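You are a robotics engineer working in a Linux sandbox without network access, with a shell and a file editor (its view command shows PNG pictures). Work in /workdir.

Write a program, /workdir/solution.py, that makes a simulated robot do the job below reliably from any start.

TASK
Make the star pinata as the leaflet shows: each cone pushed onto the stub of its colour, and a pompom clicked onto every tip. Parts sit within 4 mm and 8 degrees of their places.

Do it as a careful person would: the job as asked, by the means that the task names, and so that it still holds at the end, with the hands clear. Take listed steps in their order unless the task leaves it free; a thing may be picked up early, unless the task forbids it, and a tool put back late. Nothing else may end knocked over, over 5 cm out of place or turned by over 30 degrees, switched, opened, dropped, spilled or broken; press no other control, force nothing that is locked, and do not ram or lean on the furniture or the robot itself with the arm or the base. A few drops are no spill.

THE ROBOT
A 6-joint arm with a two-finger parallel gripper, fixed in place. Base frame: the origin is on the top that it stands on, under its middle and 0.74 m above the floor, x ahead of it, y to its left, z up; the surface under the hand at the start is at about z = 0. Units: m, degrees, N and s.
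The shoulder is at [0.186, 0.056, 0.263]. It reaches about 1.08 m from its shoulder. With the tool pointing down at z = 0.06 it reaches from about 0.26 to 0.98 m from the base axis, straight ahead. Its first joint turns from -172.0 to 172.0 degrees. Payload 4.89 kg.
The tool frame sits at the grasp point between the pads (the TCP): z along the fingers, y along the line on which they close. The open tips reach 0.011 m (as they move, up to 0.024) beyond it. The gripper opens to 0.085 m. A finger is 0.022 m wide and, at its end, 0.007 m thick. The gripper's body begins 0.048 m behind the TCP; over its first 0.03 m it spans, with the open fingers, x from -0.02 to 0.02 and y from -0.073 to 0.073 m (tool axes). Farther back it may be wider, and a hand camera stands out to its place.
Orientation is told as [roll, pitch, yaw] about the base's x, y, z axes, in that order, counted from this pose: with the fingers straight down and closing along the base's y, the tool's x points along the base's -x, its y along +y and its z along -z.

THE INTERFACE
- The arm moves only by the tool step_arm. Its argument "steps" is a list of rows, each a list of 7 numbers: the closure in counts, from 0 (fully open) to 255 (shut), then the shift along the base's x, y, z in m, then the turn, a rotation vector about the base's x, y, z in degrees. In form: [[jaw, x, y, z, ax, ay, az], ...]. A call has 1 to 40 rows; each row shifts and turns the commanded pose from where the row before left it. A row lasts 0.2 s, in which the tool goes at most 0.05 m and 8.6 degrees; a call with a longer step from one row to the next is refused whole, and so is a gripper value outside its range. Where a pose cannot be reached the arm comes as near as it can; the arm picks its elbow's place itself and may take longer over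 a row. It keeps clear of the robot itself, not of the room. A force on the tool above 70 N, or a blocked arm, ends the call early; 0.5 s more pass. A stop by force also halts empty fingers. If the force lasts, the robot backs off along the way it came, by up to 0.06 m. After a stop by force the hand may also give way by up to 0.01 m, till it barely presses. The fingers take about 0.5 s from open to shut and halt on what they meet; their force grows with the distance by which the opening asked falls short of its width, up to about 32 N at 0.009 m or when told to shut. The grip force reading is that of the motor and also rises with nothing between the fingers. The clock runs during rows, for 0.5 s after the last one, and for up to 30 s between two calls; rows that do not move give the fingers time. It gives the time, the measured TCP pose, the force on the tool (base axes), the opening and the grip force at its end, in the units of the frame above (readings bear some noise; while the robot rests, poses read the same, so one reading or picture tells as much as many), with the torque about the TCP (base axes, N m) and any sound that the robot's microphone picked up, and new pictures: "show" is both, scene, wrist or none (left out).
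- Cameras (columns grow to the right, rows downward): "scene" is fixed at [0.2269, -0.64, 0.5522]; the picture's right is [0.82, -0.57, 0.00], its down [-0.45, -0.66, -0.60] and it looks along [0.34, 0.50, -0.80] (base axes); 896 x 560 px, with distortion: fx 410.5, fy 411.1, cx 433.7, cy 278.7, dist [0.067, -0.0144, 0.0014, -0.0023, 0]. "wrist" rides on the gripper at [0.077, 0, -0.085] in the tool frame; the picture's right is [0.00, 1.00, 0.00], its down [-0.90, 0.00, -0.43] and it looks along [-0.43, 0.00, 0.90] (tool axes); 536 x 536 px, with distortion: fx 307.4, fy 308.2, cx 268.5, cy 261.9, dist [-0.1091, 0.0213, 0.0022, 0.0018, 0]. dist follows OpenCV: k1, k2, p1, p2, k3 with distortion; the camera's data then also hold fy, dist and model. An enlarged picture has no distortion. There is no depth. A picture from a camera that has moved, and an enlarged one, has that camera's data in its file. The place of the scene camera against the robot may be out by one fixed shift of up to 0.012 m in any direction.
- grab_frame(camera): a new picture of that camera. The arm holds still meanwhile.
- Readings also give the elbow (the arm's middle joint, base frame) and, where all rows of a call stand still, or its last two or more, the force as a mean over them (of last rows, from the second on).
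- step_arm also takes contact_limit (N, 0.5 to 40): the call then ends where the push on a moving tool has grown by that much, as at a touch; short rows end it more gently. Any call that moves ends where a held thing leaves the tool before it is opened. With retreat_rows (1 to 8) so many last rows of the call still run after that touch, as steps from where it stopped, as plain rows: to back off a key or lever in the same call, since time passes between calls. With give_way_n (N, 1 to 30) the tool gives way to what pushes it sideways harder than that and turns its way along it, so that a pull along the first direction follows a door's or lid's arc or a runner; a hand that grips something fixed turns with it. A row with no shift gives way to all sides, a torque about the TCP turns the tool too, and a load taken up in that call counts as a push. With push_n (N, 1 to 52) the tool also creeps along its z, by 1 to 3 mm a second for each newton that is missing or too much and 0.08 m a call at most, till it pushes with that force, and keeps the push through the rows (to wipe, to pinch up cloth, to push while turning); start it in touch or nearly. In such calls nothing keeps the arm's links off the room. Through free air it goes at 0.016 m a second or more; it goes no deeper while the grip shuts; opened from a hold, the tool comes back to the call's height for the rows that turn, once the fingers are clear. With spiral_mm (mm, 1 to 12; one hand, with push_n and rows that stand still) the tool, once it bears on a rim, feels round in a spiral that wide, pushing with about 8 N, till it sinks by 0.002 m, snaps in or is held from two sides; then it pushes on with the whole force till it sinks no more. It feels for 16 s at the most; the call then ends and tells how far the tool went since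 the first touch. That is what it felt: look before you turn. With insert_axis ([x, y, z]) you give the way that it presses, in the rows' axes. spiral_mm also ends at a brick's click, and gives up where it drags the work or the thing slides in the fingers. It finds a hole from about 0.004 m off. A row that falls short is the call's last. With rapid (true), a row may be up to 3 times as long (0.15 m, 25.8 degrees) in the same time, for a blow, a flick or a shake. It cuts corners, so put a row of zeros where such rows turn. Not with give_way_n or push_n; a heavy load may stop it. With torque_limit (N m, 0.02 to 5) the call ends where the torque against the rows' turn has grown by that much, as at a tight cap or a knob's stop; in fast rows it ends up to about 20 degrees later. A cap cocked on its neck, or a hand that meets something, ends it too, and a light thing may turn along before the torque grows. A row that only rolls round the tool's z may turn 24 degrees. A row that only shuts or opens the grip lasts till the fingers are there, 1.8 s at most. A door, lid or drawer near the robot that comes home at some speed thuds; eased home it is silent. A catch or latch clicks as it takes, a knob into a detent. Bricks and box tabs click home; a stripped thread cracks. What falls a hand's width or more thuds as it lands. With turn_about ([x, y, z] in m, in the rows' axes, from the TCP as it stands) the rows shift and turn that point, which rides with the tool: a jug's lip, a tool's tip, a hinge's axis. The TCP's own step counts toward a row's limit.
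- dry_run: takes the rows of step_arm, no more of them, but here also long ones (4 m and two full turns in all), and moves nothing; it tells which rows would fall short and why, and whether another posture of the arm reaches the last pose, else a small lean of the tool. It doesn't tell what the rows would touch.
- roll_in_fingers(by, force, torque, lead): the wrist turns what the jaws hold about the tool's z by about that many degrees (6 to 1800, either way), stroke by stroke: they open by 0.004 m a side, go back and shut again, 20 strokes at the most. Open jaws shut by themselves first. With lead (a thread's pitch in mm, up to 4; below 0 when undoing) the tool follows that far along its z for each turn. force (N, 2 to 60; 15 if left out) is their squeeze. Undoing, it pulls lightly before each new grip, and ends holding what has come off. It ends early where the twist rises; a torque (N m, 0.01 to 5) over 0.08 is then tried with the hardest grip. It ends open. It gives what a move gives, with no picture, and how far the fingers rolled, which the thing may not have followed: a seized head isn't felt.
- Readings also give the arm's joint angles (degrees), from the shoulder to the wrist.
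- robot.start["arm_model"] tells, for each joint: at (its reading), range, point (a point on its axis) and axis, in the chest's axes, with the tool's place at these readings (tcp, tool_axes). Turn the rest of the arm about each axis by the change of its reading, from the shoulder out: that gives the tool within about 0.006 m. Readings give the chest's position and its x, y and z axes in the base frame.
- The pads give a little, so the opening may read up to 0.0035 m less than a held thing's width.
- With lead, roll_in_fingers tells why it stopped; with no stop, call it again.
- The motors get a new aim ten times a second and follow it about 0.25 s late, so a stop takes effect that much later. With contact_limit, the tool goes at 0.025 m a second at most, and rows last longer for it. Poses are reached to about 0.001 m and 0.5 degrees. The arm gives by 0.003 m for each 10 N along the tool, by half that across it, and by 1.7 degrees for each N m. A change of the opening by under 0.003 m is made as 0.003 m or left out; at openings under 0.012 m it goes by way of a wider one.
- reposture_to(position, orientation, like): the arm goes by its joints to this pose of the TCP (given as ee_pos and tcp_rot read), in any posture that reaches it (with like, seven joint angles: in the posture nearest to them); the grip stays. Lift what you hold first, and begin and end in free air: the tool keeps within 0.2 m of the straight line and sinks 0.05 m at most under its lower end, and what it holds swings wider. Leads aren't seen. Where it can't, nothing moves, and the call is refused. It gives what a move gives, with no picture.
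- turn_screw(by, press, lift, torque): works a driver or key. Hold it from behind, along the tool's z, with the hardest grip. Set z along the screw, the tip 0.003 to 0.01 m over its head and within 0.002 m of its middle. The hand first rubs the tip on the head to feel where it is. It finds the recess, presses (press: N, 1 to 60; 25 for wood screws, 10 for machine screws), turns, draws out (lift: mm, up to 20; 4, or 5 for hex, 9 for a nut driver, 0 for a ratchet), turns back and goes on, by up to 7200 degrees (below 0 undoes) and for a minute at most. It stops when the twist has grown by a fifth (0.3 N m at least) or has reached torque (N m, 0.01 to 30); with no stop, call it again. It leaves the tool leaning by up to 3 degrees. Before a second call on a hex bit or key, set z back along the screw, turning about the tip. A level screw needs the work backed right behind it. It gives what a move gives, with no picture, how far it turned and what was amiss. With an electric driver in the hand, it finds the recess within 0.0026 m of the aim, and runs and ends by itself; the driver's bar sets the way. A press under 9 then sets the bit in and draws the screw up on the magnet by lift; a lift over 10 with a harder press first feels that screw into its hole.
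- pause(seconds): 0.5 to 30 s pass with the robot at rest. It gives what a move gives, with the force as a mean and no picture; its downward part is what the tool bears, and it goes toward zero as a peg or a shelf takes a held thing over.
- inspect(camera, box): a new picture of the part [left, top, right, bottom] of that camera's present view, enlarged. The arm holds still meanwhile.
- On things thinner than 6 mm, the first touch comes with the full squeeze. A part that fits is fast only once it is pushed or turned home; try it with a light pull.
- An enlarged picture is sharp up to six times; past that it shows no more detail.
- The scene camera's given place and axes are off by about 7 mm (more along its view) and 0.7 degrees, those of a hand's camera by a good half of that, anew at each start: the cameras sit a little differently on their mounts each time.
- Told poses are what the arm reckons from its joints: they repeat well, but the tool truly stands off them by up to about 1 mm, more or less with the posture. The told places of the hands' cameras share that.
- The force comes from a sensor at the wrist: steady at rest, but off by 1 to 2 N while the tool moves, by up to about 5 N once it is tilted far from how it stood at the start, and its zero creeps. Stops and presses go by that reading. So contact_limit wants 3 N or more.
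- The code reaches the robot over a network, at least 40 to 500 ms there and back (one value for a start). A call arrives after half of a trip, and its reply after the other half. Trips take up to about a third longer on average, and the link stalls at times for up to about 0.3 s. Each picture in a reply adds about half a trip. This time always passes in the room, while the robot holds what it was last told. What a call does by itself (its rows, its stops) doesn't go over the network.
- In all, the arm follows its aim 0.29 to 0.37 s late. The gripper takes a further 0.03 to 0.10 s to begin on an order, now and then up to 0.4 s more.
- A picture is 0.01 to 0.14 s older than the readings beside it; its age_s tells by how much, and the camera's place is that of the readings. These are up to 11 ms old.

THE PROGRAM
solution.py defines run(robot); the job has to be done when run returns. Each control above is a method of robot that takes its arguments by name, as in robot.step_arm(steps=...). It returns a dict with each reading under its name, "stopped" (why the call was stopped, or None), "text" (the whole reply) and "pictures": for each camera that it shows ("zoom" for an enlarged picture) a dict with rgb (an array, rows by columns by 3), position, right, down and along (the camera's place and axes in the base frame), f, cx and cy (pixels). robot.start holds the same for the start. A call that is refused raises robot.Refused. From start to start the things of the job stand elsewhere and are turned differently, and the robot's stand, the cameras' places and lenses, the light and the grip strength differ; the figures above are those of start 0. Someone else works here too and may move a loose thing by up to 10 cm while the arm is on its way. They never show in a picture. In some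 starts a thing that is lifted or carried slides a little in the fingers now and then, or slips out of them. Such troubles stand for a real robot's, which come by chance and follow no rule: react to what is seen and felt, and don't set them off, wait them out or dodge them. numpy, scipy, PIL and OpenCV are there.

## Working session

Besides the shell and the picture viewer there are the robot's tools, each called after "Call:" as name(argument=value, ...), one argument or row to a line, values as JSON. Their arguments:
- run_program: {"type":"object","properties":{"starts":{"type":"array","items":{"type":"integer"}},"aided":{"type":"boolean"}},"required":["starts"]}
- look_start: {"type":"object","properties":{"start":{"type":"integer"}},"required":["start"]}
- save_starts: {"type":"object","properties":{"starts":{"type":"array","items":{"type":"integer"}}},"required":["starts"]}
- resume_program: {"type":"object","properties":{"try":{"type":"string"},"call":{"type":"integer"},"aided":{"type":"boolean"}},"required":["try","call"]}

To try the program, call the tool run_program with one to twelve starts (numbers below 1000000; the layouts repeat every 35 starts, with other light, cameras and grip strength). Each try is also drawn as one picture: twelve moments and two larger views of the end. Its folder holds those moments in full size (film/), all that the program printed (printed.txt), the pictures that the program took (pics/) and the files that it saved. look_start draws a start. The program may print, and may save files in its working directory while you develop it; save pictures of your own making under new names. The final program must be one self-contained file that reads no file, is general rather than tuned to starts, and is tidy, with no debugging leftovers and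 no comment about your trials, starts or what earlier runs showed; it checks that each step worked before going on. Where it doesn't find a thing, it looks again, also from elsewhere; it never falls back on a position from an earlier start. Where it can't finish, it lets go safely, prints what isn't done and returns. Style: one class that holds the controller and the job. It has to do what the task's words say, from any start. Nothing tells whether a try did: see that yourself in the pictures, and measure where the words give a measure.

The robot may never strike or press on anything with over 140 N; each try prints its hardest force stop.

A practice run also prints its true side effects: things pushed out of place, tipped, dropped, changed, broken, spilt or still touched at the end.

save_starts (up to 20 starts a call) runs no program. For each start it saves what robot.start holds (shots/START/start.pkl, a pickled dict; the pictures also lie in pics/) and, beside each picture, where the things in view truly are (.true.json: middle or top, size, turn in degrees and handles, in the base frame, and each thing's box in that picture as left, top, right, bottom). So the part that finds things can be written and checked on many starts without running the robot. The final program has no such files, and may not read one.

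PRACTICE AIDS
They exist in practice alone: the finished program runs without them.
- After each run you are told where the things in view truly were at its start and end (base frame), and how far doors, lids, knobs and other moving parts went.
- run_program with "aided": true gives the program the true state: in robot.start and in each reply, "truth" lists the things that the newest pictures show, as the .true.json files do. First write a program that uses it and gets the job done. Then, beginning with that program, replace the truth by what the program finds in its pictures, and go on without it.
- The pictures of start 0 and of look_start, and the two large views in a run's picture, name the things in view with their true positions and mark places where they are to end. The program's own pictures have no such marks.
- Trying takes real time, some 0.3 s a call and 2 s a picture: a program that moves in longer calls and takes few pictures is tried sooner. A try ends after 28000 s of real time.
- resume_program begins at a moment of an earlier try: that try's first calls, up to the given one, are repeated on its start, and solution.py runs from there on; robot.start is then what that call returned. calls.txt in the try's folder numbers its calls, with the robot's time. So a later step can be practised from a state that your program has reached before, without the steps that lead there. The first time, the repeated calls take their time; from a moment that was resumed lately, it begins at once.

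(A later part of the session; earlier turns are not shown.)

```bash
cd /workdir && cat src/c_motion.py && cat src/d_plan.py
```

```text
class Setback(Exception):
    """A step did not work out; it can be tried again."""


class Pinata:
    """The controller and the job."""

    def __init__(self, robot):
        self.robot, self.reading = robot, robot.start
        self.aim, self.opening = (self.tcp, self.axes), self.reading["gripper_width"]
        self.lens = robot.start["pictures"]["wrist"]
        self.mount, self.calibrated, self.table = np.zeros(6), False, 130 * TABLE_TINT
        self.ball = self.leaflet = self.held = self.lost = None
        self.loose, self.ground = [], []  # the parts on the table, and points known to lie on it
        self.trail, self.blocked = [], []  # the arm's last path, and postures in which it was stopped
        self.fitted, self.clicked, self.reseated = set(), set(), Counter()
        self.overshoot, self.swung, self.setbacks, self.sounds = 0.006, 0.0, 0, ""
        self.random = np.random.default_rng(0)

    # ------------------------------------------------------------------ the room

    def obstacles(self, skip=None):
        """The kit. As fallen parts may lie in a heap, the hand may brush loose parts after some setbacks."""
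        return kit_spheres(self.ball, self.fitted, self.loose, skip, 0.002 * max(self.setbacks - 2, 0))

    def clearance(self, q, opening, obstacles, load=None):
        """The least gap between the robot and the room for joint angles (n, 6); NaN counts as a clash.

        The fingers have to work close to things: they get an allowance, and count as clear of the table
        unless they all but touch it."""
        q, hand = np.atleast_2d(q), hand_spheres(opening)
        fingers, held = WRIST_END + np.flatnonzero(hand[:, 2] > -0.042), np.s_[WRIST_END + len(hand):]
        hand = hand if load is None else np.vstack([hand, load])
        gaps, valid = np.full(len(q), -1.0), np.flatnonzero(~np.isnan(q).any(1))
        for chunk in filter(len, np.array_split(valid, len(valid) // 200 + 1)):
            (points, radii), (tcp, axes) = arm_spheres(q[chunk]), arm_frames(q[chunk])[4:]
            points = np.concatenate([points, tcp[:, None] + hand[:, :3] @ axes.transpose(0, 2, 1)], 1)
            radii = np.concatenate([radii, hand[:, 3]])
            squares = ((points ** 2).sum(-1)[..., None] + (obstacles[:, :3] ** 2).sum(-1)
                       - 2 * points @ obstacles[:, :3].T)
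            kit = (np.sqrt(np.maximum(squares, 0)) - obstacles[:, 3]).min(-1) - radii
            kit[:, fingers] += 0.008
            paper = leaflet_distance(self.leaflet, points) - radii
            paper[:, 0], paper[:, 3:5] = 1.0, paper[:, 3:5] + (0.025, 0.012)  # free_shoulder sees to the shoulder
            table = points[..., 2] - radii
            table[:, fingers] = np.where(table[:, fingers] > 0.0005, 1.0, table[:, fingers] - 0.0005)
            table[:, held] = 1.0
            gaps[chunk] = np.minimum.reduce([kit, paper, table, gaps_to_robot(points, radii)]).min(1)
        return gaps

    # ------------------------------------------------------------------ moving

    @property
    def tcp(self):
        return np.array(self.reading["ee_pos"], float)

    @property
    def axes(self):
        return Rotation.from_euler("xyz", self.reading["tcp_rot"], degrees=True).as_matrix() @ TOOL_DOWN

    @property
    def joints(self):
        return np.delete(np.array(self.reading["joint angles"], float), 2)

    def load(self):
        """Spheres in the tool frame that cover what the fingers hold."""
        return None if self.held is None else part_spheres(self.held.kind, self.held.base, self.held.axis)

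    def fingers_hold(self, kind):
        return self.reading["grip_force"] > 1.2 and -0.004 < self.reading["gripper_width"] - GRIPS[kind].width < 0.009

    def note(self, reading):
        """Takes in a reply, and with it the sounds and whether the fingers still hold their part."""
        self.reading = reading
        self.sounds += str(reading.get("heard", ""))
        if self.held and not self.fingers_hold(self.held.kind):
            kind, self.held, self.lost, self.aim = self.held.kind, None, self.tcp, (self.tcp, self.axes)
            raise Setback(f"the {kind} has slipped from the fingers")

    def send(self, rows, **options):
        """Runs rows of (shift, turn). Returns whether all of them ran to their end."""
        jaw = int(np.clip(round(255 * (1 - self.opening / FULL_OPENING)), 0, 255))
        for first in range(0, len(rows), 40):
            batch = np.array(rows[first:first + 40], float)
            self.note(self.robot.step_arm(steps=[[jaw, *row] for row in batch.tolist()], **options))
            for row in batch:
                self.aim = (self.aim[0] + row[:3], turn_by(row[3:]) @ self.aim[1])
            if self.reading["stopped"] or any(words in self.reading["text"] for words in CUT_SHORT):
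                self.aim = (self.tcp, self.axes)
                return False
        return True

    @staticmethod
    def rows_through(poses, pace, swing):
        """Rows that lead through tool poses, at most pace (m) and swing (degrees) a row."""
        rows = []
        for (p0, r0), (p1, r1) in zip(poses, poses[1:]):
            shift, twist = p1 - p0, turn_between(r0, r1)
            count = int(max(1, np.ceil(np.linalg.norm(shift) / pace), np.ceil(np.linalg.norm(twist) / swing)))
            rows += [np.concatenate([shift, twist]) / count] * count
        return rows

    def glide(self, tcp, axes=None, pace=0.015, **options):
        """Moves the tool along a straight line."""
        goal = (np.asarray(tcp, float), self.aim[1] if axes is None else axes)
        return self.send(self.rows_through([self.aim, goal], pace, 6.0), **options)

    def settle(self, tcp, axes):
        """Moves along a straight line, then takes out what the joints' friction leaves of the way."""
        arrived = self.glide(tcp, axes)
        for _ in range(4):
            if not arrived or np.linalg.norm(tcp - self.tcp) < 0.0004:
                break
            arrived = self.glide(self.aim[0] + 0.8 * (tcp - self.tcp))
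        if not arrived:
            self.blocked.append(self.joints)
            raise Setback("the hand was stopped on its way in")

    def set_fingers(self, opening):
        self.opening = opening
        self.send([np.zeros(6)])

    def rest(self):
        """Lets the arm come to rest. Returns the force on the tool."""
        self.note(self.robot.pause(seconds=0.5))
        return np.array(self.reading["wrist_force"], float)

    @staticmethod
    def between(q0, q1, spacing=1.5):
        """Joint angles in even steps from one posture to another."""
        weights = np.array([1.0, 1.0, 0.8, 0.5, 0.5, 0.2])
        count = int(np.ceil(np.linalg.norm((q1 - q0) * weights) / spacing))
        return np.linspace(q0, q1, max(count, 1) + 1)

    def find_path(self, start, goal, opening, load, margin):
        """Joint waypoints that keep the margin from the room, but for what the two ends lack of it."""
        obstacles = self.obstacles()
        ends = np.array([start, goal])
        end_gaps = self.clearance(ends, opening, obstacles, load)
        end_places = arm_frames(ends)[4]

        def free(q0, q1):
            q = self.between(q0, q1)
            places = arm_frames(q)[4]
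            away = np.linalg.norm(places[:, None] - end_places, axis=-1)
            needed = np.minimum(margin, (end_gaps - 0.003 + 0.15 * away).min(1))
            floor = np.minimum(0.07, (end_places[:, 2] - 0.003 + 0.1 * away).min(1))
            return bool((places[:, 2] >= floor).all()
                        and (self.clearance(q[::4], opening, obstacles, load) >= needed[::4]).all()
                        and (self.clearance(q, opening, obstacles, load) >= needed).all())

        def roomy(q):
            return -80 < q[1] + q[2] - q[3] < 80 and self.clearance(q, opening, obstacles, load)[0] >= margin

        if free(start, goal):
            return [start, goal]
        trees = [self.retreats(start, free), self.retreats(goal, free)]
        for q in self.trail[::-1]:
            parent = next((k for k in range(len(trees[0]))[::-1] if free(trees[0][k][0], q)), None)
            trees[0] += [] if parent is None else [(q, parent)]
        link = self.link_trees(trees, free, roomy)
        return link and self.shortened(self.to_root(trees[0], link[0])[::-1] + self.to_root(trees[1], link[1]), free)

    @staticmethod
    def retreats(root, free):
        """A tree of (joint angles, index of the parent) that leads from a posture up and back."""
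        tree, (tcp, axes) = [(root, None)], arm_frames(root)[4:]
        for rise in (0.05, 0.1, 0.16, 0.24):
            for back in (0.0, 0.06):
                q = joint_angles(tcp + rise * UP - back * axes[:, 2], axes)
                if not np.isnan(q).any() and free(root, q):
                    tree.append((q, 0))
        return tree

    @staticmethod
    def to_root(tree, index):
        path = []
        while index is not None:
            q, index = tree[index]
            path.append(q)
        return path

    def link_trees(self, trees, free, roomy):
        """Grows two trees by random postures until they meet. Returns the indices at which they do, or None."""
        for i, j in sorted(np.ndindex(len(trees[0]), len(trees[1])), key=sum):
            if free(trees[0][i][0], trees[1][j][0]):
                return i, j
        roots = np.array([tree[0][0] for tree in trees])
        low, high = np.maximum(roots.min(0) - 45, JOINT_MIN), np.minimum(roots.max(0) + 45, JOINT_MAX)
        for q in filter(roomy, (self.random.uniform(low, high) for _ in range(1200))):
            link = []
            for tree in trees:
                nearest = np.argsort([np.abs(node - q)[:5].sum() for node, _ in tree])[:3]
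                parent = next((int(i) for i in nearest if free(tree[i][0], q)), None)
                if parent is not None:
                    tree.append((q, parent))
                    link.append(len(tree) - 1)
            if len(link) == 2:
                return link
        return None

    def shortened(self, path, free):
        """A path with its corners cut and without needless waypoints."""
        for _ in range(25):
            if len(path) < 3:
                break
            i, j = sorted(self.random.choice(len(path) - 1, 2, replace=False))
            a, b = (path[k] + self.random.random() * (path[k + 1] - path[k]) for k in (i, j))
            if free(a, b):
                path = path[:i + 1] + [a, b] + path[j + 1:]
        kept = [0]
        while kept[-1] < len(path) - 1:
            kept.append(next((j for j in range(len(path) - 1, kept[-1] + 1, -1) if free(path[kept[-1]], path[j])),
                             kept[-1] + 1))
        return [path[k] for k in kept]

    def travel(self, tcp, axes):
        """Takes the tool to a pose round all known obstacles."""
        goal = joint_angles(tcp, axes)
        if np.isnan(goal).any():
            raise Setback("a pose is out of reach")
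        opening, load = max(self.opening, self.reading["gripper_width"]), self.load()
        path = next(filter(None, (self.find_path(self.joints, goal, opening, load, margin)
                                  for margin in (0.025, 0.01, 0.003))), None)
        if path is None:
            raise Setback("there is no free way for the arm")
        self.aim, self.trail = (self.tcp, self.axes), path
        poses = [self.aim]
        for q0, q1 in zip(path, path[1:]):
            q = self.between(q0, q1, spacing=0.25)
            _, _, _, _, places, frames = arm_frames(q)
            pace = np.interp(self.clearance(q[::4], opening, self.obstacles(), load), [0.01, 0.08], [0.014, 0.04])
            pace = np.repeat(pace, 4)[:len(q) - 1]
            swing = np.degrees(Rotation.from_matrix(frames[1:] @ frames[:-1].transpose(0, 2, 1)).magnitude())
            cost = np.maximum.reduce([np.linalg.norm(np.diff(places, axis=0), axis=1) / pace, swing / 7.0,
                                      np.abs(np.diff(q, axis=0)).max(1) / 8.0])
            total = np.concatenate([[0.0], np.cumsum(cost)])
            marks = np.linspace(0, total[-1], int(np.ceil(total[-1])) + 1)[1:]
            for t in np.interp(marks, total, np.linspace(0, 1, len(q))):
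                poses.append(tuple(arm_frames(q0 + t * (q1 - q0))[4:]))
        if not self.send(self.rows_through(poses + [(tcp, axes)], 0.048, 8.4)):
            raise Setback("the arm was stopped on its way")

    # ------------------------------------------------------------------ choosing poses

    def ways(self, held, base, axis, moves, obstacles):
        """Tool poses that bring something in the tool frame to a place, with their least clearance over some moves.

        A move is a shift along the axis, a shift back along the fingers, and the opening."""
        tcp, axes = poses_for(held, base, axis)
        gaps = np.ones(len(tcp))
        for out, back, opening in moves:
            open_ways = gaps > 0
            q = joint_angles(tcp + out * axis - back * axes[..., 2], axes)[open_ways]
            for posture in self.blocked:
                q[np.abs(q - posture)[:, :5].max(1) < 8] = np.nan
            gaps[open_ways] = np.minimum(gaps[open_ways], self.clearance(q, opening, obstacles))
        return Record(tcp=tcp, axes=axes, gaps=gaps)

    def ways_to_pick(self, held, part, obstacles):
        grip = GRIPS[part.kind]
        moves = [(0, 0, grip.width)] + [(0, back, grip.open) for back in (0, 0.03, 0.06)]
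        ways = self.ways(held, part.base, part.axis, moves, obstacles)
        ways.gaps[:] = -1.0 if overhung(part, obstacles) else ways.gaps
        return ways

    def ways_to_fit(self, held, stub, ball, obstacles):
        grip, seat = GRIPS[held.kind], seat_of(ball, held.kind, stub)
        moves = [(-seat.depth, back, grip.open) for back in (0, 0.04)] + [(out, 0, grip.width) for out in (0.005, 0.03)]
        ways = self.ways(held, seat.end, seat.axis, moves, obstacles)
        ways.gaps[:] = ways.gaps if abs(held.lean) < STEEPEST_LEAN else -1.0
        return ways

    def ways_to_click(self, stub, ball, obstacles):
        """Tool poses in which the shut fingers touch the top of a pompom, with room to press or tap it."""
        pompom = star_part(ball, "pompom", stub)
        top = pompom.base + POMPOM_LENGTH * pompom.axis
        if stub == "pink":
            return self.ways(FINGER_TIPS, top, pompom.axis, [(out, 0, 0.0) for out in (-0.005, 0.03)], obstacles)
        moves = [(out, 0, 0.0) for out in (TAP_SWING, 0.03, -0.03)]
        return joined([self.ways(back, top, pompom.axis, moves, obstacles) for back in FINGER_BACKS])

    def ways_to_shift(self, goal):
        """Tool poses in which the fingers can take the ball to a goal: on its top stub as long as that is bare,
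        else astride a side cone."""
        ball, options = self.ball, []
        if self.top_is_bare():
            opening, rise = GRIPS["ball"].open, COLLAR_TOP + (("rosette", "pink") in self.fitted) * ROSETTE_HEIGHT
            holds = [(holding("ball", lean), "pink", ball.centre + rise * UP, UP) for lean in GRIPS["ball"].leans]
        else:
            opening, cones = ASTRIDE_OPENING, [star_part(ball, "cone", stub) for stub in STUB_BEARING]
            holds = [(holding("cone", 80), cone.stub, cone.base + 0.047 * cone.axis, cone.axis) for cone in cones]
        for held, stub, base, axis in holds:
            ways = self.ways(held, base, axis, [(0, back, opening) for back in (0.03, 0.06)], self.obstacles(skip=stub))
            ways.gaps[np.abs(ways.axes[:, 2, 1]) > 0.3] = -1.0
            former = joint_angles(ways.tcp, ways.axes)
            for place, back in [(place, 0.0) for place in places_between(ball, goal)] + [(goal, 0.04)]:
                tcp, axes = carried(ways.tcp - back * ways.axes[..., 2], ways.axes, ball, place)
                q = joint_angles(tcp, axes)
                q[(ways.gaps <= 0) | ~(np.abs(q - former).max(1) < 45)] = np.nan
                obstacles, former = kit_spheres(place, self.fitted, self.loose, stub), q
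                ways.gaps = np.minimum(ways.gaps, self.clearance(q, opening, obstacles))
            options.append(ways)
        return joined(options)

    def best_way(self, ways, least=TIGHT):
        """The pose with room to spare, an upright hand and little travel; after setbacks, not always the same."""
        if ways.gaps.max() < least:
            raise Setback("there is no room for the hand")
        q = np.nan_to_num(joint_angles(ways.tcp, ways.axes))
        merit = (np.minimum(ways.gaps, 0.035) - 0.02 * ways.axes[:, 2, 2] - 1e-5 * np.abs(q - self.joints).sum(1)
                 + self.random.normal(0, 0.002 * min(self.setbacks, 3), len(q)))
        best = np.argmax(np.where(ways.gaps >= least, merit, -np.inf))
        return ways.tcp[best], ways.axes[best]

    def done(self, kind, stub):
        return (kind, stub) in self.fitted and (kind != "pompom" or stub in self.clicked)

    def steps_left(self):
        """The leaflet's steps, each without what is done. A pompom that is yet to click comes before all else."""
        left = [[entry for entry in step if not self.done(*entry)] for step in STEPS]
        return [[entry for entry in step if entry in self.fitted] or step for step in left if step]

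    def top_is_bare(self):
        return ("cone", "pink") not in self.fitted

    def parts_for(self, kind, stub):
        return [part for part in self.loose if (part.kind, part.colour) == (kind, PART_COLOUR.get(kind, stub))]

    def room_to_pick(self, part, obstacles):
        return most_room(self.ways_to_pick(held, part, obstacles) for held in grips_for(part.kind))

    def pick_gaps(self, part, loose):
        """The clearance of each way to pick a part, with only some of the loose parts about."""
        obstacles = kit_spheres(self.ball, self.fitted, loose)
        return joined([self.ways_to_pick(held, part, obstacles) for held in grips_for(part.kind)]).gaps

    def swing_for(self, part):
        """How far the leaflet has to be turned back for the arm to pass it to a part, or None if that is no help."""
        leaflet, nothing, kit = self.leaflet, kit_spheres(None, set(), []), self.obstacles()[1:]
        best, most = None, self.room_to_pick(part, nothing) + 0.002
        for twist in np.arange(LEAFLET_SWING, self.swung + 3, -3.5)[::-1]:
            self.leaflet = swung_back(leaflet, self.swung, twist)
            if (leaflet_distance(self.leaflet, kit[:, :3]) - kit[:, 3]).min() < 0.005:
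                break
            room = self.room_to_pick(part, nothing)
            if room > most:
                best, most = twist, room
        self.leaflet = leaflet
        return best

    def room_to_fit(self, kind, stub, ball, obstacles):
        """The clearance that the hand has to put a part on the ball and, if it is a pompom, to click it."""
        room = most_room([self.ways_to_click(stub, ball, obstacles)]) if kind == "pompom" else ROOMY
        if room < 0 or (kind, stub) in self.fitted:
            return room
        return min(room, most_room(self.ways_to_fit(held, stub, ball, obstacles) for held in grips_for(kind)[:3]))

    def room_now(self, ball, hopeless=0.0):
        """The clearance that the hand would have in the easiest work of the present step, were the ball here."""
        best = hopeless
        for kind, stub in self.steps_left()[0]:
            parts = self.parts_for(kind, stub) if (kind, stub) not in self.fitted else []
            room = self.room_to_fit(kind, stub, ball, kit_spheres(ball, self.fitted, self.loose, stub))
            if parts and room > best:
                room = min(room, max(self.room_to_pick(part, kit_spheres(ball, self.fitted, self.loose, part))
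                                     for part in parts))
            best = max(best, room)
            if best >= ROOMY:
                break
        return best

    def room_ahead(self, ball, hopeless=0.0):
        """The least clearance that the hand would have in all the fitting that is left, were the ball here."""
        left, least = [entry for step in self.steps_left() for entry in step], ROOMY
        for kind, stub in sorted(left, key=lambda entry: (entry[0] != "pompom", -outwardness(ball, entry[1]))):
            drift = (kind == "pompom") * TAP_DRIFT * stub_end(ball, stub)[1] * (1, 1, 0)
            place = Record(centre=ball.centre + drift, bearing=ball.bearing)
            star = kit_spheres(place, WHOLE if kind == "pompom" else ARMS, [], stub)
            least = min(least, self.room_to_fit(kind, stub, place, star))
            if least <= hopeless:
                break
        return least

    def barring(self, goal, things):
        """Those of the loose parts, or the leaflet, that the ball would come too near on its way to a goal."""
        swept = np.array([kit_spheres(place, self.fitted, [])[1:] for place in places_between(self.ball, goal)])
        found = []
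        for thing in things:
            if thing is self.leaflet:
                gaps = leaflet_distance(thing, swept[..., :3])
            else:
                spheres = part_spheres(thing.kind, thing.base, thing.axis)
                gaps = (np.linalg.norm(swept[:, :, None, :3] - spheres[:, :3], axis=-1) - spheres[:, 3]).min(-1)
            gaps = (gaps - swept[..., 3]).min(1)
            if gaps.min() < min(0.012, gaps[0] - 0.002):
                found.append(thing)
        return found

    def other_spots(self):
        """Places on the table for the ball, first those that are near and have no loose part on the way."""
        spots = np.array([self.ball.centre * (1, 1, 0), *self.free_spots(self.ball.centre, 0.053)])
        costs = np.linalg.norm(spots - spots[0], axis=1)
        for part in self.loose:
            passing = np.linspace(spots[0], spots, 9)[1:, :, :2] - part.spot
            costs += 0.15 * (np.linalg.norm(passing, axis=-1).min(0) < 0.075 + RESTING[part.kind][1])
        return [Record(centre=spot + BALL_HEIGHT * UP, bearing=self.ball.bearing + twist)
                for spot in spots[np.argsort(costs)] for twist in (0, -10, 10, -20, 20, 30)]

    def other_bearings(self):
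        """Places of the ball turned on its spot, the least turned first."""
        return [Record(centre=self.ball.centre, bearing=self.ball.bearing + way * twist)
                for twist in range(20, 71, 10) for way in (1, -1)]

    def best_place(self, goals, room_at, least):
        """The first goal for the ball that is roomy, else the one with the most room beyond the least.

        Returns it with the ways to take the ball there, or None."""
        fixed = [self.leaflet] + [part for part in self.loose if self.room_to_pick(part, self.obstacles(part)) < TIGHT]
        best = None
        for goal in goals:
            room = room_at(goal, least)
            ways = room > least and not self.barring(goal, fixed) and self.ways_to_shift(goal)
            if ways and ways.gaps.max() >= TIGHT / 2:
                best, least = (goal, ways), room + 0.002
                if room >= ROOMY:
                    break
        return best

    def choose(self, step, only=None):
        """The stub of a step, the loose part and the grip that leave the most room to pick and to fit.

        Where no grip serves for both, it is one to pick with; the part then has to be taken anew elsewhere."""
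        kind, options = step[0][0], []
        stubs = [stub for _, stub in step if self.room_to_fit(kind, stub, self.ball, self.obstacles(stub)) >= TIGHT]
        for rank, held in enumerate(grips_for(kind)):
            picks = {}
            for stub in stubs:
                room = self.ways_to_fit(held, stub, self.ball, self.obstacles(stub)).gaps.max()
                for part in (part for part in self.parts_for(kind, stub) if only is None or part is only):
                    if id(part) not in picks:
                        picks[id(part)] = self.ways_to_pick(held, part, self.obstacles(part)).gaps.max()
                    if picks[id(part)] >= TIGHT:
                        merit = min(room if room >= TIGHT else picks[id(part)] - 9, picks[id(part)], 0.016)
                        options.append((merit - 0.002 * rank + 0.001 * part.score, stub, part, held))
            if options and max(option[0] for option in options) > ROOMY - 0.002 * rank:
                break
        if not options:
            raise Setback(f"no {kind} can be reached")
        return max(options, key=lambda option: option[0])[1:]
```

```bash
cd /workdir && cat src/e_look.py; sleep 100; tail -n +11 tmp/ks_a.txt; tail -n +11 tmp/ks_b.txt
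```

```text
    # ------------------------------------------------------------------ looking

    def picture(self, point=None, radius=0.0):
        """A view through the wrist camera, enlarged round a point if one is given."""
        self.rest()
        lens, size = self.lens, self.lens["rgb"].shape[0]
        matrix = np.array([[lens["f"], 0, lens["cx"]], [0, lens["fy"], lens["cy"]], [0, 0, 1]], float)
        distortion = np.array(lens["dist"], float)
        if point is None:
            shot = self.robot.grab_frame(camera="wrist")["pictures"]["wrist"]
            f = 0.92 * lens["f"]
            straight = np.array([[f, 0, lens["cx"]], [0, f, lens["cy"]], [0, 0, 1]], float)
            rgb = cv2.undistort(shot["rgb"], matrix, distortion, None, straight)
            white = np.full((size, size), 255, np.uint8)
            blind = grow(cv2.undistort(white, matrix, distortion, None, straight) < 255, 1)
        else:
            up, right, ahead = (self.axes.T @ (point - self.tcp) - CAMERA_PLACE) @ turn("y", -CAMERA_TILT)
            local = np.array([[right, -up, max(ahead, 0.02)]])
            pixel = cv2.projectPoints(local, np.zeros(3), np.zeros(3), matrix, distortion)[0].ravel()
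            half = int(np.clip(radius * lens["f"] / local[0, 2], size / 12 + 1, size / 2 - 1))
            x, y = (int(value) for value in np.clip(pixel, half, size - half))
            shot = self.robot.inspect(camera="wrist", box=[x - half, y - half, x + half, y + half])["pictures"]["zoom"]
            f, rgb = shot["f"], shot["rgb"]
            blind = np.zeros(rgb.shape[:2], bool)
        view = remounted(Record(rgb=rgb, f=f, centre=np.array([shot["cx"], shot["cy"]]), tool=(self.tcp, self.axes),
                                told=(np.array(shot["position"], float),
                                      np.column_stack([shot["right"], shot["down"], shot["along"]]))), self.mount)
        view.hand = blind | hidden_by_hand(view, self.reading["gripper_width"], 0.004 if point is None else 0.0015)
        view.blind = view.hand | (grow(silhouette(view, self.held_piece()), 0.02 * f) if self.held else False)
        view.table = table_colour(rgb, view.blind, self.table)
        if point is None:
            self.table = view.table
        smooth = cv2.GaussianBlur(rgb.astype(np.float32), (0, 0), 0.7)
        view.masks, view.hue = colour_masks(smooth, view.table)
        view.tone = np.sqrt(smooth)
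        return view

    def go_and_look(self, point, distance, bearings=(0,), tilts=(0,), rolls=range(0, 360, 20), unhidden=0.0):
        """Brings the camera to a distance from a point, seen from one of the bearings and tilts from the vertical.

        The star must not hide what lies within the radius 'unhidden' of the point."""
        b, t, r = (grid.ravel() for grid in np.meshgrid(bearings, tilts, rolls))
        squint = turn("x", 24 if self.held else 0) @ turn("y", CAMERA_TILT - 13)  # past the fingers and their part
        axes = turn("z", b) @ turn("y", t) @ turn("z", r - b) @ squint @ TOOL_DOWN
        tcp = point + distance * direction(b, 90 - t) - axes @ CAMERA_PLACE
        q = joint_angles(tcp, axes)
        gaps = self.clearance(q, self.opening, self.obstacles(), self.load())
        if unhidden:
            star = kit_spheres(self.ball, self.fitted, []) - (*point, 0)
            ahead = np.maximum(direction(b, 90 - t) @ star[:, :3].T, 0)
            gaps[((star[:, :3] ** 2).sum(1) - ahead ** 2 < (star[:, 3] + unhidden) ** 2).any(1)] = -1.0
        if gaps.max() < 0.02:
            return False
        cost = (np.abs(np.nan_to_num(q) - self.joints).sum(1) + 20 * t
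                + self.random.normal(0, 15 * self.setbacks, len(q)))
        best = np.argmin(np.where(gaps >= 0.02, cost, np.inf))
        try:
            self.travel(tcp[best], axes[best])
        except Setback:
            return False
        return True

    def look_down_on(self, point, distance, radius=0.0):
        """Brings the camera over a point, or as nearly over it as the arm can. If the point is that of a thing with
        a radius, it looks past the star where there is a way to."""
        for unhidden in sorted({radius, 0.0}, reverse=True):
            for farther, tilts in ((0.0, (0,)), (0.0, (10, 20, 30)), (0.12, (0, 15, 30, 45))):
                bearings = range(0, 360, 45) if any(tilts) else (0,)
                if self.go_and_look(point, distance + farther, bearings, tilts, unhidden=unhidden):
                    return
        raise Setback("the camera cannot get a view")

    def furniture(self):
        """The pieces that are no part of the kit."""
        plate = piece("plate", None, PLATE_MIDDLE, np.eye(3))
        return [plate] + (plain(leaflet_pieces(self.leaflet)) if self.leaflet else [])

    def surroundings(self):
        """All that may hide a loose part."""
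        return self.furniture() + (plain(ball_pieces(self.ball, self.fitted)) if self.ball else [])

    def wanted(self):
        """The (kind, colour) of each part that is still to be fitted."""
        return [(kind, PART_COLOUR.get(kind, stub)) for step in STEPS for kind, stub in step
                if (kind, stub) not in self.fitted]

    def missing(self):
        """The (kind, colour) of each wanted part whose place is not known."""
        return list((Counter(self.wanted()) - Counter((part.kind, part.colour) for part in self.loose)).elements())

    def inland(self, spots):
        """How far spots lie within the part of the table that things have been seen to stand on."""
        if not self.ground:
            return np.full(len(spots), -np.inf)
        hull = cv2.convexHull(1000 * np.array(self.ground, np.float32))
        return np.array([cv2.pointPolygonTest(hull, 1000 * spot[:2], True) for spot in spots]) / 1000

    def take_stock(self, view):
        """Brings the list of loose parts up to date with a picture."""
        others = self.surroundings()
        hidden = view.blind | np.any([silhouette(view, solid) for solid in others], 0)
        self.loose = [part for part in self.loose if not gone(view, part, hidden)]
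        for part in find_parts(view, sorted(set(self.wanted())), others, self.calibrated):
            if part.posture != "upright" and self.inland([part.spot])[0] < -0.1:
                continue
            part.range = np.linalg.norm(part.base - view.eye)
            same = [old for old in self.loose if np.linalg.norm(old.spot - part.spot)
                    < 0.85 * (RESTING[old.kind][1] + RESTING[part.kind][1])]
            if any(old.kind == "pompom" and old.posture != "upright" and np.linalg.norm(old.spot - part.spot) < 0.01
                   for old in same):
                continue  # how it lies was learnt from closer up
            if not same or part.score - part.range > max(old.score - old.range for old in same) - 0.1:
                self.loose = [old for old in self.loose if not any(old is other for other in same)] + [part]

    def survey(self, enough, distance, start=None):
        """Looks the table over, outward from a point or from the middle of what is known, until enough() says so."""
        grid = np.mgrid[-1:1:distance / 2, -1:1:distance / 2].reshape(2, -1).T + self.random.uniform(0, distance / 2, 2)
        spots = [SHOULDER * (1, 1, 0) + (*spot, 0) for spot in grid
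                 if 0.28 < np.linalg.norm(spot) < 0.98 and abs(bearing_of(spot)) < 150]
        views = []
        while spots and not (views and enough(views)):
            known = np.array([part.base for part in self.loose] + [self.ball.centre if self.ball else self.tcp])
            known[:, 2] = 0.0
            middle = known.mean(0) if start is None else start
            costs = [np.linalg.norm(spot - middle) if not self.ball or max(
                self.inland([spot])[0], -np.linalg.norm(known - spot, axis=1).min()) > -0.4 * distance else np.inf
                for spot in spots]
            if min(costs) == np.inf:
                break
            if self.go_and_look(spots.pop(int(np.argmin(costs))), distance, range(0, 360, 45), (0, 12, 24)):
                view = self.picture()
                view.ball = find_ball(view, self.fitted, self.furniture())
                if view.ball and not (self.ball and np.linalg.norm(view.ball.centre - self.ball.centre) < 0.025):
                    self.ball = view.ball
                self.take_stock(view)
                views.append(view)
        return views

    def look_round(self):
        """Looks for the leaflet without swinging the arm round, as the shoulder might brush it."""
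        self.glide(self.tcp + max(0.0, 0.42 - self.tcp[2]) * UP, pace=0.03)
        views, swivel = [], self.joints[0]
        for pan in (55, 90, 125):
            self.travel(*arm_frames([swivel, -15, 85, 65, pan, 0])[4:])
            views.append(self.picture())
            self.ball = self.ball or find_ball(views[-1], self.fitted, self.furniture())
        return self.ball and find_leaflet(views, self.ball, self.surroundings())

    def swing_leaflet(self, leaflet, twist):
        """Turns the leaflet's near end back, out of the arm's way. It has to be found anew afterwards."""
        edge, axes = top_edge(leaflet)
        self.leaflet, self.opening = leaflet, 0.05
        try:
            self.travel(edge - 0.07 * axes[:, 2], axes)
            self.settle(edge, axes)
            self.set_fingers(0.0)
            goal, self.swung = swung_back(leaflet, self.swung, twist), twist
            self.send(self.rows_through([self.aim, top_edge(goal)], 0.003, 1.0), contact_limit=25.0)
        finally:
            self.leaflet = None
            self.let_go(0.05)
            self.glide(self.aim[0] + 0.1 * UP)

    def free_shoulder(self):
        """Sees to it that the leaflet stands outside the sweep of the shoulder."""
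        leaflet = self.look_round()
        if not leaflet or leaflet.share < 0.45:
            return
        for twist in np.linspace(0, LEAFLET_SWING / 3, 6):
            edge, axes = top_edge(swung_back(leaflet, 0.0, twist))
            if np.linalg.norm(edge + LEAFLET_WIDTH / 2 * axes[:, 0] - SHOULDER) > SHOULDER_SWEEP:
                break
        if twist:
            self.swing_leaflet(leaflet, twist)

    def find_room(self):
        """Finds the ball, the leaflet and the parts."""
        def all_found(views):
            return (len(views) >= 5 and self.ball and not self.missing()
                    and find_leaflet(views, self.ball, self.surroundings()))

        if not self.setbacks and not self.calibrated:
            self.free_shoulder()
        self.opening = FULL_OPENING
        views = self.survey(all_found, 0.62)
        leaflet = self.ball and find_leaflet(views[:8], self.ball, self.surroundings())
        for side in (-50, 50) if leaflet else ():
            if self.go_and_look(leaflet.foot + turn("z", leaflet.bearing) @ (0, 0.07, 0.13), 0.5,
                                leaflet.bearing - 90 + np.array([0.4, 0.7, 1, 1.5]) * side, (25, 35, 45)):
                views.append(self.picture())
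        leaflet = leaflet and find_leaflet(views[-2:], self.ball, self.surroundings())
        if not leaflet or leaflet.share < 0.35 - 0.05 * self.setbacks:
            raise Setback("the ball or the leaflet is not to be seen")
        self.leaflet = leaflet
        self.loose = [part for part in self.loose if leaflet_distance(leaflet, part.base) > 0.005]
        corners = self.leaflet.foot + [(-0.2, 0, 0), (0.2, 0, 0), (0, 0.15, 0)] @ turn("z", self.leaflet.bearing).T
        self.ground += [point[:2] for point in (*corners, *(self.ball.centre + 0.053 * direction(range(0, 360, 30))))]
        for part in sorted(self.loose, key=lambda part: np.linalg.norm(part.base - self.ball.centre)):
            if part.posture == "upright" and self.inland([part.spot])[0] > -0.25:
                self.ground += [part.spot + step[:2] for step in 0.02 * direction(range(0, 360, 90))]

    def calibrate(self):
        """Learns from pictures of the ball how the camera sits on its mount."""
        self.look_at_ball()
        views, facing = [], bearing_of(self.ball.centre - SHOULDER)
        for distance, bearing, tilt, roll, aside in MOUNT_VIEWS:
            spread = np.array([0, 20, -20, 40, -40])
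            if self.go_and_look(self.ball.centre + aside * direction(facing + roll + 90), distance,
                                facing + bearing + spread, (tilt, tilt + 8), facing + roll + spread):
                views.append(self.picture(self.ball.centre, 0.1))
        if len(views) < 5:
            raise Setback("the ball cannot be seen from enough sides")
        mount, ball, _ = fit_mount(views, self.ball, self.furniture())
        if min(refit_ball([remounted(view, mount)], ball, self.fitted, [], (0.003, 0.0015))[1] for view in views) < 0.5:
            raise Setback("the pictures of the ball disagree")
        self.mount, self.ball, self.calibrated = mount, ball, True

    def look_at_ball(self):
        """Measures the ball from above, and the loose parts round it."""
        for _ in range(3):
            self.look_down_on(self.ball.centre, 0.52 if self.fitted else 0.44)
            view, former = self.picture(), self.ball
            self.ball = find_ball(view, self.fitted, self.furniture()) or former
            if self.ball is former:
                self.survey(lambda views: views[-1].ball, 0.5, former.centre)
            elif np.linalg.norm(self.ball.centre - former.centre) < 0.04:
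                close = self.picture(self.ball.centre, 0.19 if self.fitted else 0.1)
                self.ball, _ = refit_ball([close], self.ball, self.fitted, self.furniture(), (0.004, 0.002, 0.0015))
                self.take_stock(view)
                return close
        raise Setback("the ball is not to be seen")

14 1 OK  cpu 16 slow 1 t 675 ["(0, 'SHIFT', 0, -10)", "(0, 'DOWN', 'cone', None)", "(10, 'kick', 10, -34)", "(10, 'DOWN', 'pompom', None)", "(11, 'TURN', 0, -20)", "(12, 'kick', 85, 18)", "(13, 'DOWN', 'pompom', 'blue')", "(14, 'TURN', 0, 30)", "(14, 'kick', -52, -24)", "(14, 'DOWN', 'pompom', 'orange')"] 10
15 1 OK  cpu 31 slow 17 t 576 ["(0, 'SHIFT', 60, 0)", "(0, 'DOWN', 'cone', None)", "(1, 'kick', -26, -27)", "(1, 'SHIFT', 20, 0)", "(9, 'kick', -25, -16)"] 5
16 1 OK  cpu 12 slow 1 t 537 ["(0, 'SHIFT', 0, 20)", "(13, 'kick', -84, 41)"] 2
30 1 OK  cpu 68 slow 13 t 688 ["(0, 'SHIFT', 57, 0)", "(0, 'DOWN', 'cone', None)", "(0, 'SB', 'there is no spot to set the cone down', ['relocate', 'set_down', 'set_down'])", "(0, 'DOWN', 'pompom', None)", "(0, 'SHIFT', 40, 10)", "(0, 'kick', -34, 53)", "(14, 'kick', -81, 10)"] 11
31 1 OK  cpu 34 slow 21 t 644 ["(0, 'SHIFT', 82, -20)", "(0, 'DOWN', 'cone', None)", "(9, 'kick', 17, -72)", "(12, 'DOWN', 'pompom', None)", "(14, 'DOWN', 'pompom', 'blue')"] 6
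32 1 OK  cpu 13 slow 3 t 575 ["(0, 'DOWN', 'cone', None)", "(0, 'SHIFT', 20, -20)"] 2
```

```bash
cd /workdir && sleep 45; tail -n +14 tmp/ks_a.txt; tail -n +14 tmp/ks_b.txt; pgrep -f ksim; cat src/z_debug.py | head -130; cp -r src src_ctx11a; ./build.sh src/z_debug.py
```

```text
17 1 OK  cpu 95 slow 85 t 592 ["(0, 'DOWN', 'pompom', None)", "(0, 'SHIFT', 117, -10)", "(5, 'kick', 74, -53)"] 3
12654
12657


# ---- development layer
import pickle, time, traceback
np.set_printoptions(suppress=True,precision=4,linewidth=170)
LOG=open('log.txt','w'); ME=[None]; COUNT=[0]
def log(*a):
    print('[%.0f]'%ME[0].reading['time'],*a,file=LOG,flush=True)
def mm(v): return (np.asarray(v)*1000).round(1).tolist()
def draw(v,pieces):
    im=v.rgb[:,:,::-1].copy(); im[v.blind]=im[v.blind]//2+30
    for s in pieces: cv2.drawContours(im,cv2.findContours(silhouette(v,s),cv2.RETR_LIST,cv2.CHAIN_APPROX_NONE)[0],-1,(255,255,0),1)
    return im
def snap(tag,v,pieces): cv2.imwrite('v%03d_%s.jpg'%(v.n,tag),draw(v,pieces),[1,80])
_picture=Pinata.picture
def picture(s,*a,**k):
    v=_picture(s,*a,**k); COUNT[0]+=1; v.n=COUNT[0]
    d={k:x for k,x in vars(v).items() if k not in('masks','hue','tone','hand')}; d['blind']=np.packbits(v.blind); d['rgb']=cv2.imencode('.jpg',v.rgb,[1,97,cv2.IMWRITE_JPEG_SAMPLING_FACTOR,cv2.IMWRITE_JPEG_SAMPLING_FACTOR_444])[1]; d['truth']=s.robot.truth
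    d['state']=dict(ball=s.ball and vars(s.ball),leaflet=s.leaflet and vars(s.leaflet),fitted=set(s.fitted),held=s.held and vars(s.held),mount=s.mount,loose=[vars(p) for p in s.loose],width=s.reading['gripper_width'])
    pickle.dump(d,open('v%03d.pkl'%v.n,'wb')); return v
Pinata.picture=picture
_send=Pinata.send
def send(s,rows,**o):
    ok=_send(s,rows,**o)
    if not ok: log('CUT',s.joints,s.reading['stopped'],[l for l in s.reading['text'].split('\n') if not l.startswith(('ee_','tcp_','wrist_t','joint','elbow','chest','time'))][:6])
    TR.append((s.tcp,np.array(s.reading['wrist_force'])))
    if s.reading.get('heard'): log('heard',s.reading['heard'])
    return ok
Pinata.send=send
_setback=Setback.__init__
def setback(e,*a): _setback(e,*a); log('SETBACK',*a,[f.name+':%d'%f.lineno for f in traceback.extract_stack()[-5:-1]])
Setback.__init__=setback
_init=Pinata.__init__
class Proxy:
    def __init__(p,r): p.r=r; p.n=0; p.truth=None; p.start=r.start; p.Refused=r.Refused
    def __getattr__(p,k):
        def f(**a):
            r=getattr(p.r,k)(**a); p.n+=1; p.truth=r.get('truth'); return r
        return f
def init(s,robot):
    import os
    res=robot.start['time']>0 and pickle.load(open('/workdir/tmp/resume.pkl','rb'))
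    if res: robot.start['pictures']={'wrist':res['lens']}; robot.start={**res['reading'],**robot.start}
    _init(s,Proxy(robot)); ME[0]=s
    if res: s.robot.n=res.pop('n'); COUNT[0]=res.pop('count'); res.pop('reading'); res.pop('aim',0); res.pop('pressed',0); vars(s).update(res)
_advance=Pinata.advance
def advance(s):
    d={k:v for k,v in vars(s).items() if k!='robot'}; d['n']=s.robot.n; d['count']=COUNT[0]; d['reading']={k:v for k,v in s.reading.items() if k!='pictures'}
    pickle.dump(d,open('s%04d.pkl'%s.robot.n,'wb')); log('---- call',s.robot.n,'fitted',len(s.fitted),'clicked',len(s.clicked)); return _advance(s)
Pinata.advance=advance
Pinata.__init__=init
def wrap(name,before=None,after=None):
    f=getattr(Pinata,name)
    def g(s,*a,**k):
        if before: log(name,before(s,*a,**k))
        r=f(s,*a,**k)
        if after: log(name,'->',after(s,r,*a,**k))
        return r
    setattr(Pinata,name,g)
_fit_piece=fit_piece
def fit_piece(views,solid,pivot,others,spread,reaches):
    r,share=_fit_piece(views,solid,pivot,others,spread,reaches); l=solid.axes.T@(pivot-solid.origin)
    log('  fit_piece',solid.colour,[v.n for v in views],'shift',mm(r.origin+r.axes@l-pivot),'tilt %.1f share %.2f'%(angle_between(r.axes[:,2],solid.axes[:,2]),share))
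    for v in views: snap('piece',v,[r])
    return r,share
_centre=centre_pompom
def centre_pompom(v,solid,reach):
    r,c=_centre(v,solid,reach); log('  rings',v.n,mm((r.origin-solid.origin)@frame_along(r.axes[:,2],v.tool[1][:,1])[:,:2]),'%.2f'%c); snap('piece',v,[r]); return r,c
_examine=examine
def examine(view,part,others):
    global QUIET
    QUIET=True; r=_examine(view,part,others); QUIET=False
    log('  examine',view.n,mm(r.spot),r.posture,round(r.bearing)); snap('part',view,[part_piece(r)])
    return r
_refit=refit; QUIET=False
def refit(views,part,others,reaches):
    r,share=_refit(views,part,others,reaches)
    if reaches is CLOSE_UP and not QUIET: log('  refit',views[0].n,mm(r.spot-part.spot),'share %.2f'%share,r.posture,round(r.bearing)); snap('part',views[0],[part_piece(r)])
    return r,share
_find_leaflet=find_leaflet
def find_leaflet(views,ball,others):
    r=_find_leaflet(views,ball,others)
    if r:
        A=turn('z',r.bearing); e=np.linspace(r.foot+A@(.21,.1485,0),r.foot+A@(-.21,.1485,0),99)
        log('  leaflet',[v.n for v in views],mm(r.foot[:2]),'%.1f share %.2f d %.3f'%(r.bearing,r.share,np.linalg.norm((e-SHOULDER)[:,:2],axis=1).min()))
        for v in views: snap('leaf',v,leaflet_pieces(r))
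    return r
wrap('find_room',after=lambda s,r:('leaflet',s.leaflet.foot[:2].round(3),round(s.leaflet.bearing),len(s.loose),s.missing()))
wrap('swing_leaflet',before=lambda s,l,t:(mm(l.foot[:2]),round(l.bearing,1),s.swung,t),after=lambda s,r,l,t:mm(s.tcp))
wrap('calibrate',after=lambda s,r:(mm(s.mount[:3]),s.mount[3:].round(2)))
wrap('look_at_ball',after=lambda s,r:(r.n,mm(s.ball.centre[:2]),round(float(s.ball.bearing)%360,1),snap('ball',r,ball_pieces(s.ball,s.fitted)) or len(s.loose)))
wrap('pick',before=lambda s,p,h,*a:(p.kind,p.colour,p.posture,mm(p.spot),h.lean,a),after=lambda s,r,p,h,*a:(s.reading['gripper_width'],s.reading['grip_force']))
wrap('fit',before=lambda s:(s.held.kind,s.held.stub)); wrap('set_down',after=lambda s,r,*a:mm(s.loose[-1].spot)); wrap('survey',before=lambda s,e,*a:(s.missing()[:3],a),after=lambda s,r,*a:(len(r),s.missing()[:3]))
wrap('click',before=lambda s,stub:(stub,s.overshoot)); wrap('press_top',after=lambda s,r,*a:s.sounds)
wrap('shift_ball',before=lambda s,g,w:(s.top_is_bare(),mm(s.ball.centre[:2]),round(s.ball.bearing%360),'to',mm(g.centre[:2]),round(g.bearing%360),mm(w.gaps.max())))
_make_room=Pinata.make_room
def make_room(s):
    t=time.process_time()
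    try: return _make_room(s)
    finally:
        if time.process_time()-t>3: log('  make_room cpu %.0f'%(time.process_time()-t))
Pinata.make_room=make_room
_proud=Pinata.stands_proud
def stands_proud(s,v,stub):
    r=_proud(s,v,stub); r and log('PROUD',stub); return r
Pinata.stands_proud=stands_proud
_rest=Pinata.rest; TR=[]
def rest(s): F=_rest(s); TR[:]=[(s.tcp,F)]; return F
Pinata.rest=rest
_slide=Pinata.slide
def slide(s,seat,line,goal,zero,limit,pat):
    TR.clear(); p0=s.tcp; d=st=None
    try: d,st=_slide(s,seat,line,goal,zero,limit,pat); return d,st
    finally:
        A=level_frame(seat.axis); log('  slide%s %s/%.1f'%('' if goal>0 else '-off',d and round(d*1e3,1),seat.depth*1e3),st,'end(h,v)',mm((s.tcp-p0)@A[:,:2]),' '.join('%.0f(%.1f,%.1f):%.1f(%.1f,%.1f)'%(*(1e3*(p-p0)@A*(1,1,-1))[[2,0,1]],*((F-zero)@A)[[2,0,1]]) for p,F in TR if np.linalg.norm(F-zero)>1.0))
Pinata.slide=slide
_check=Pinata.check_star
def check_star(s,v):
    f=set(s.fitted); _check(s,v)
    if f!=s.fitted: log('STRUCK OFF',f-s.fitted)
Pinata.check_star=check_star
_run=run
def run(robot):
    t=time.process_time(); open('t0.txt','w').write(str(time.time()))
    try: _run(robot)
    finally:
        s=ME[0]; L=open('log.txt').read(); print('fitted',len(s.fitted),'clicked',len(s.clicked),'setbacks',L.count('SETBACK'),'pics',COUNT[0],'cpu %.0f'%(time.process_time()-t))
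2150 solution.py
```

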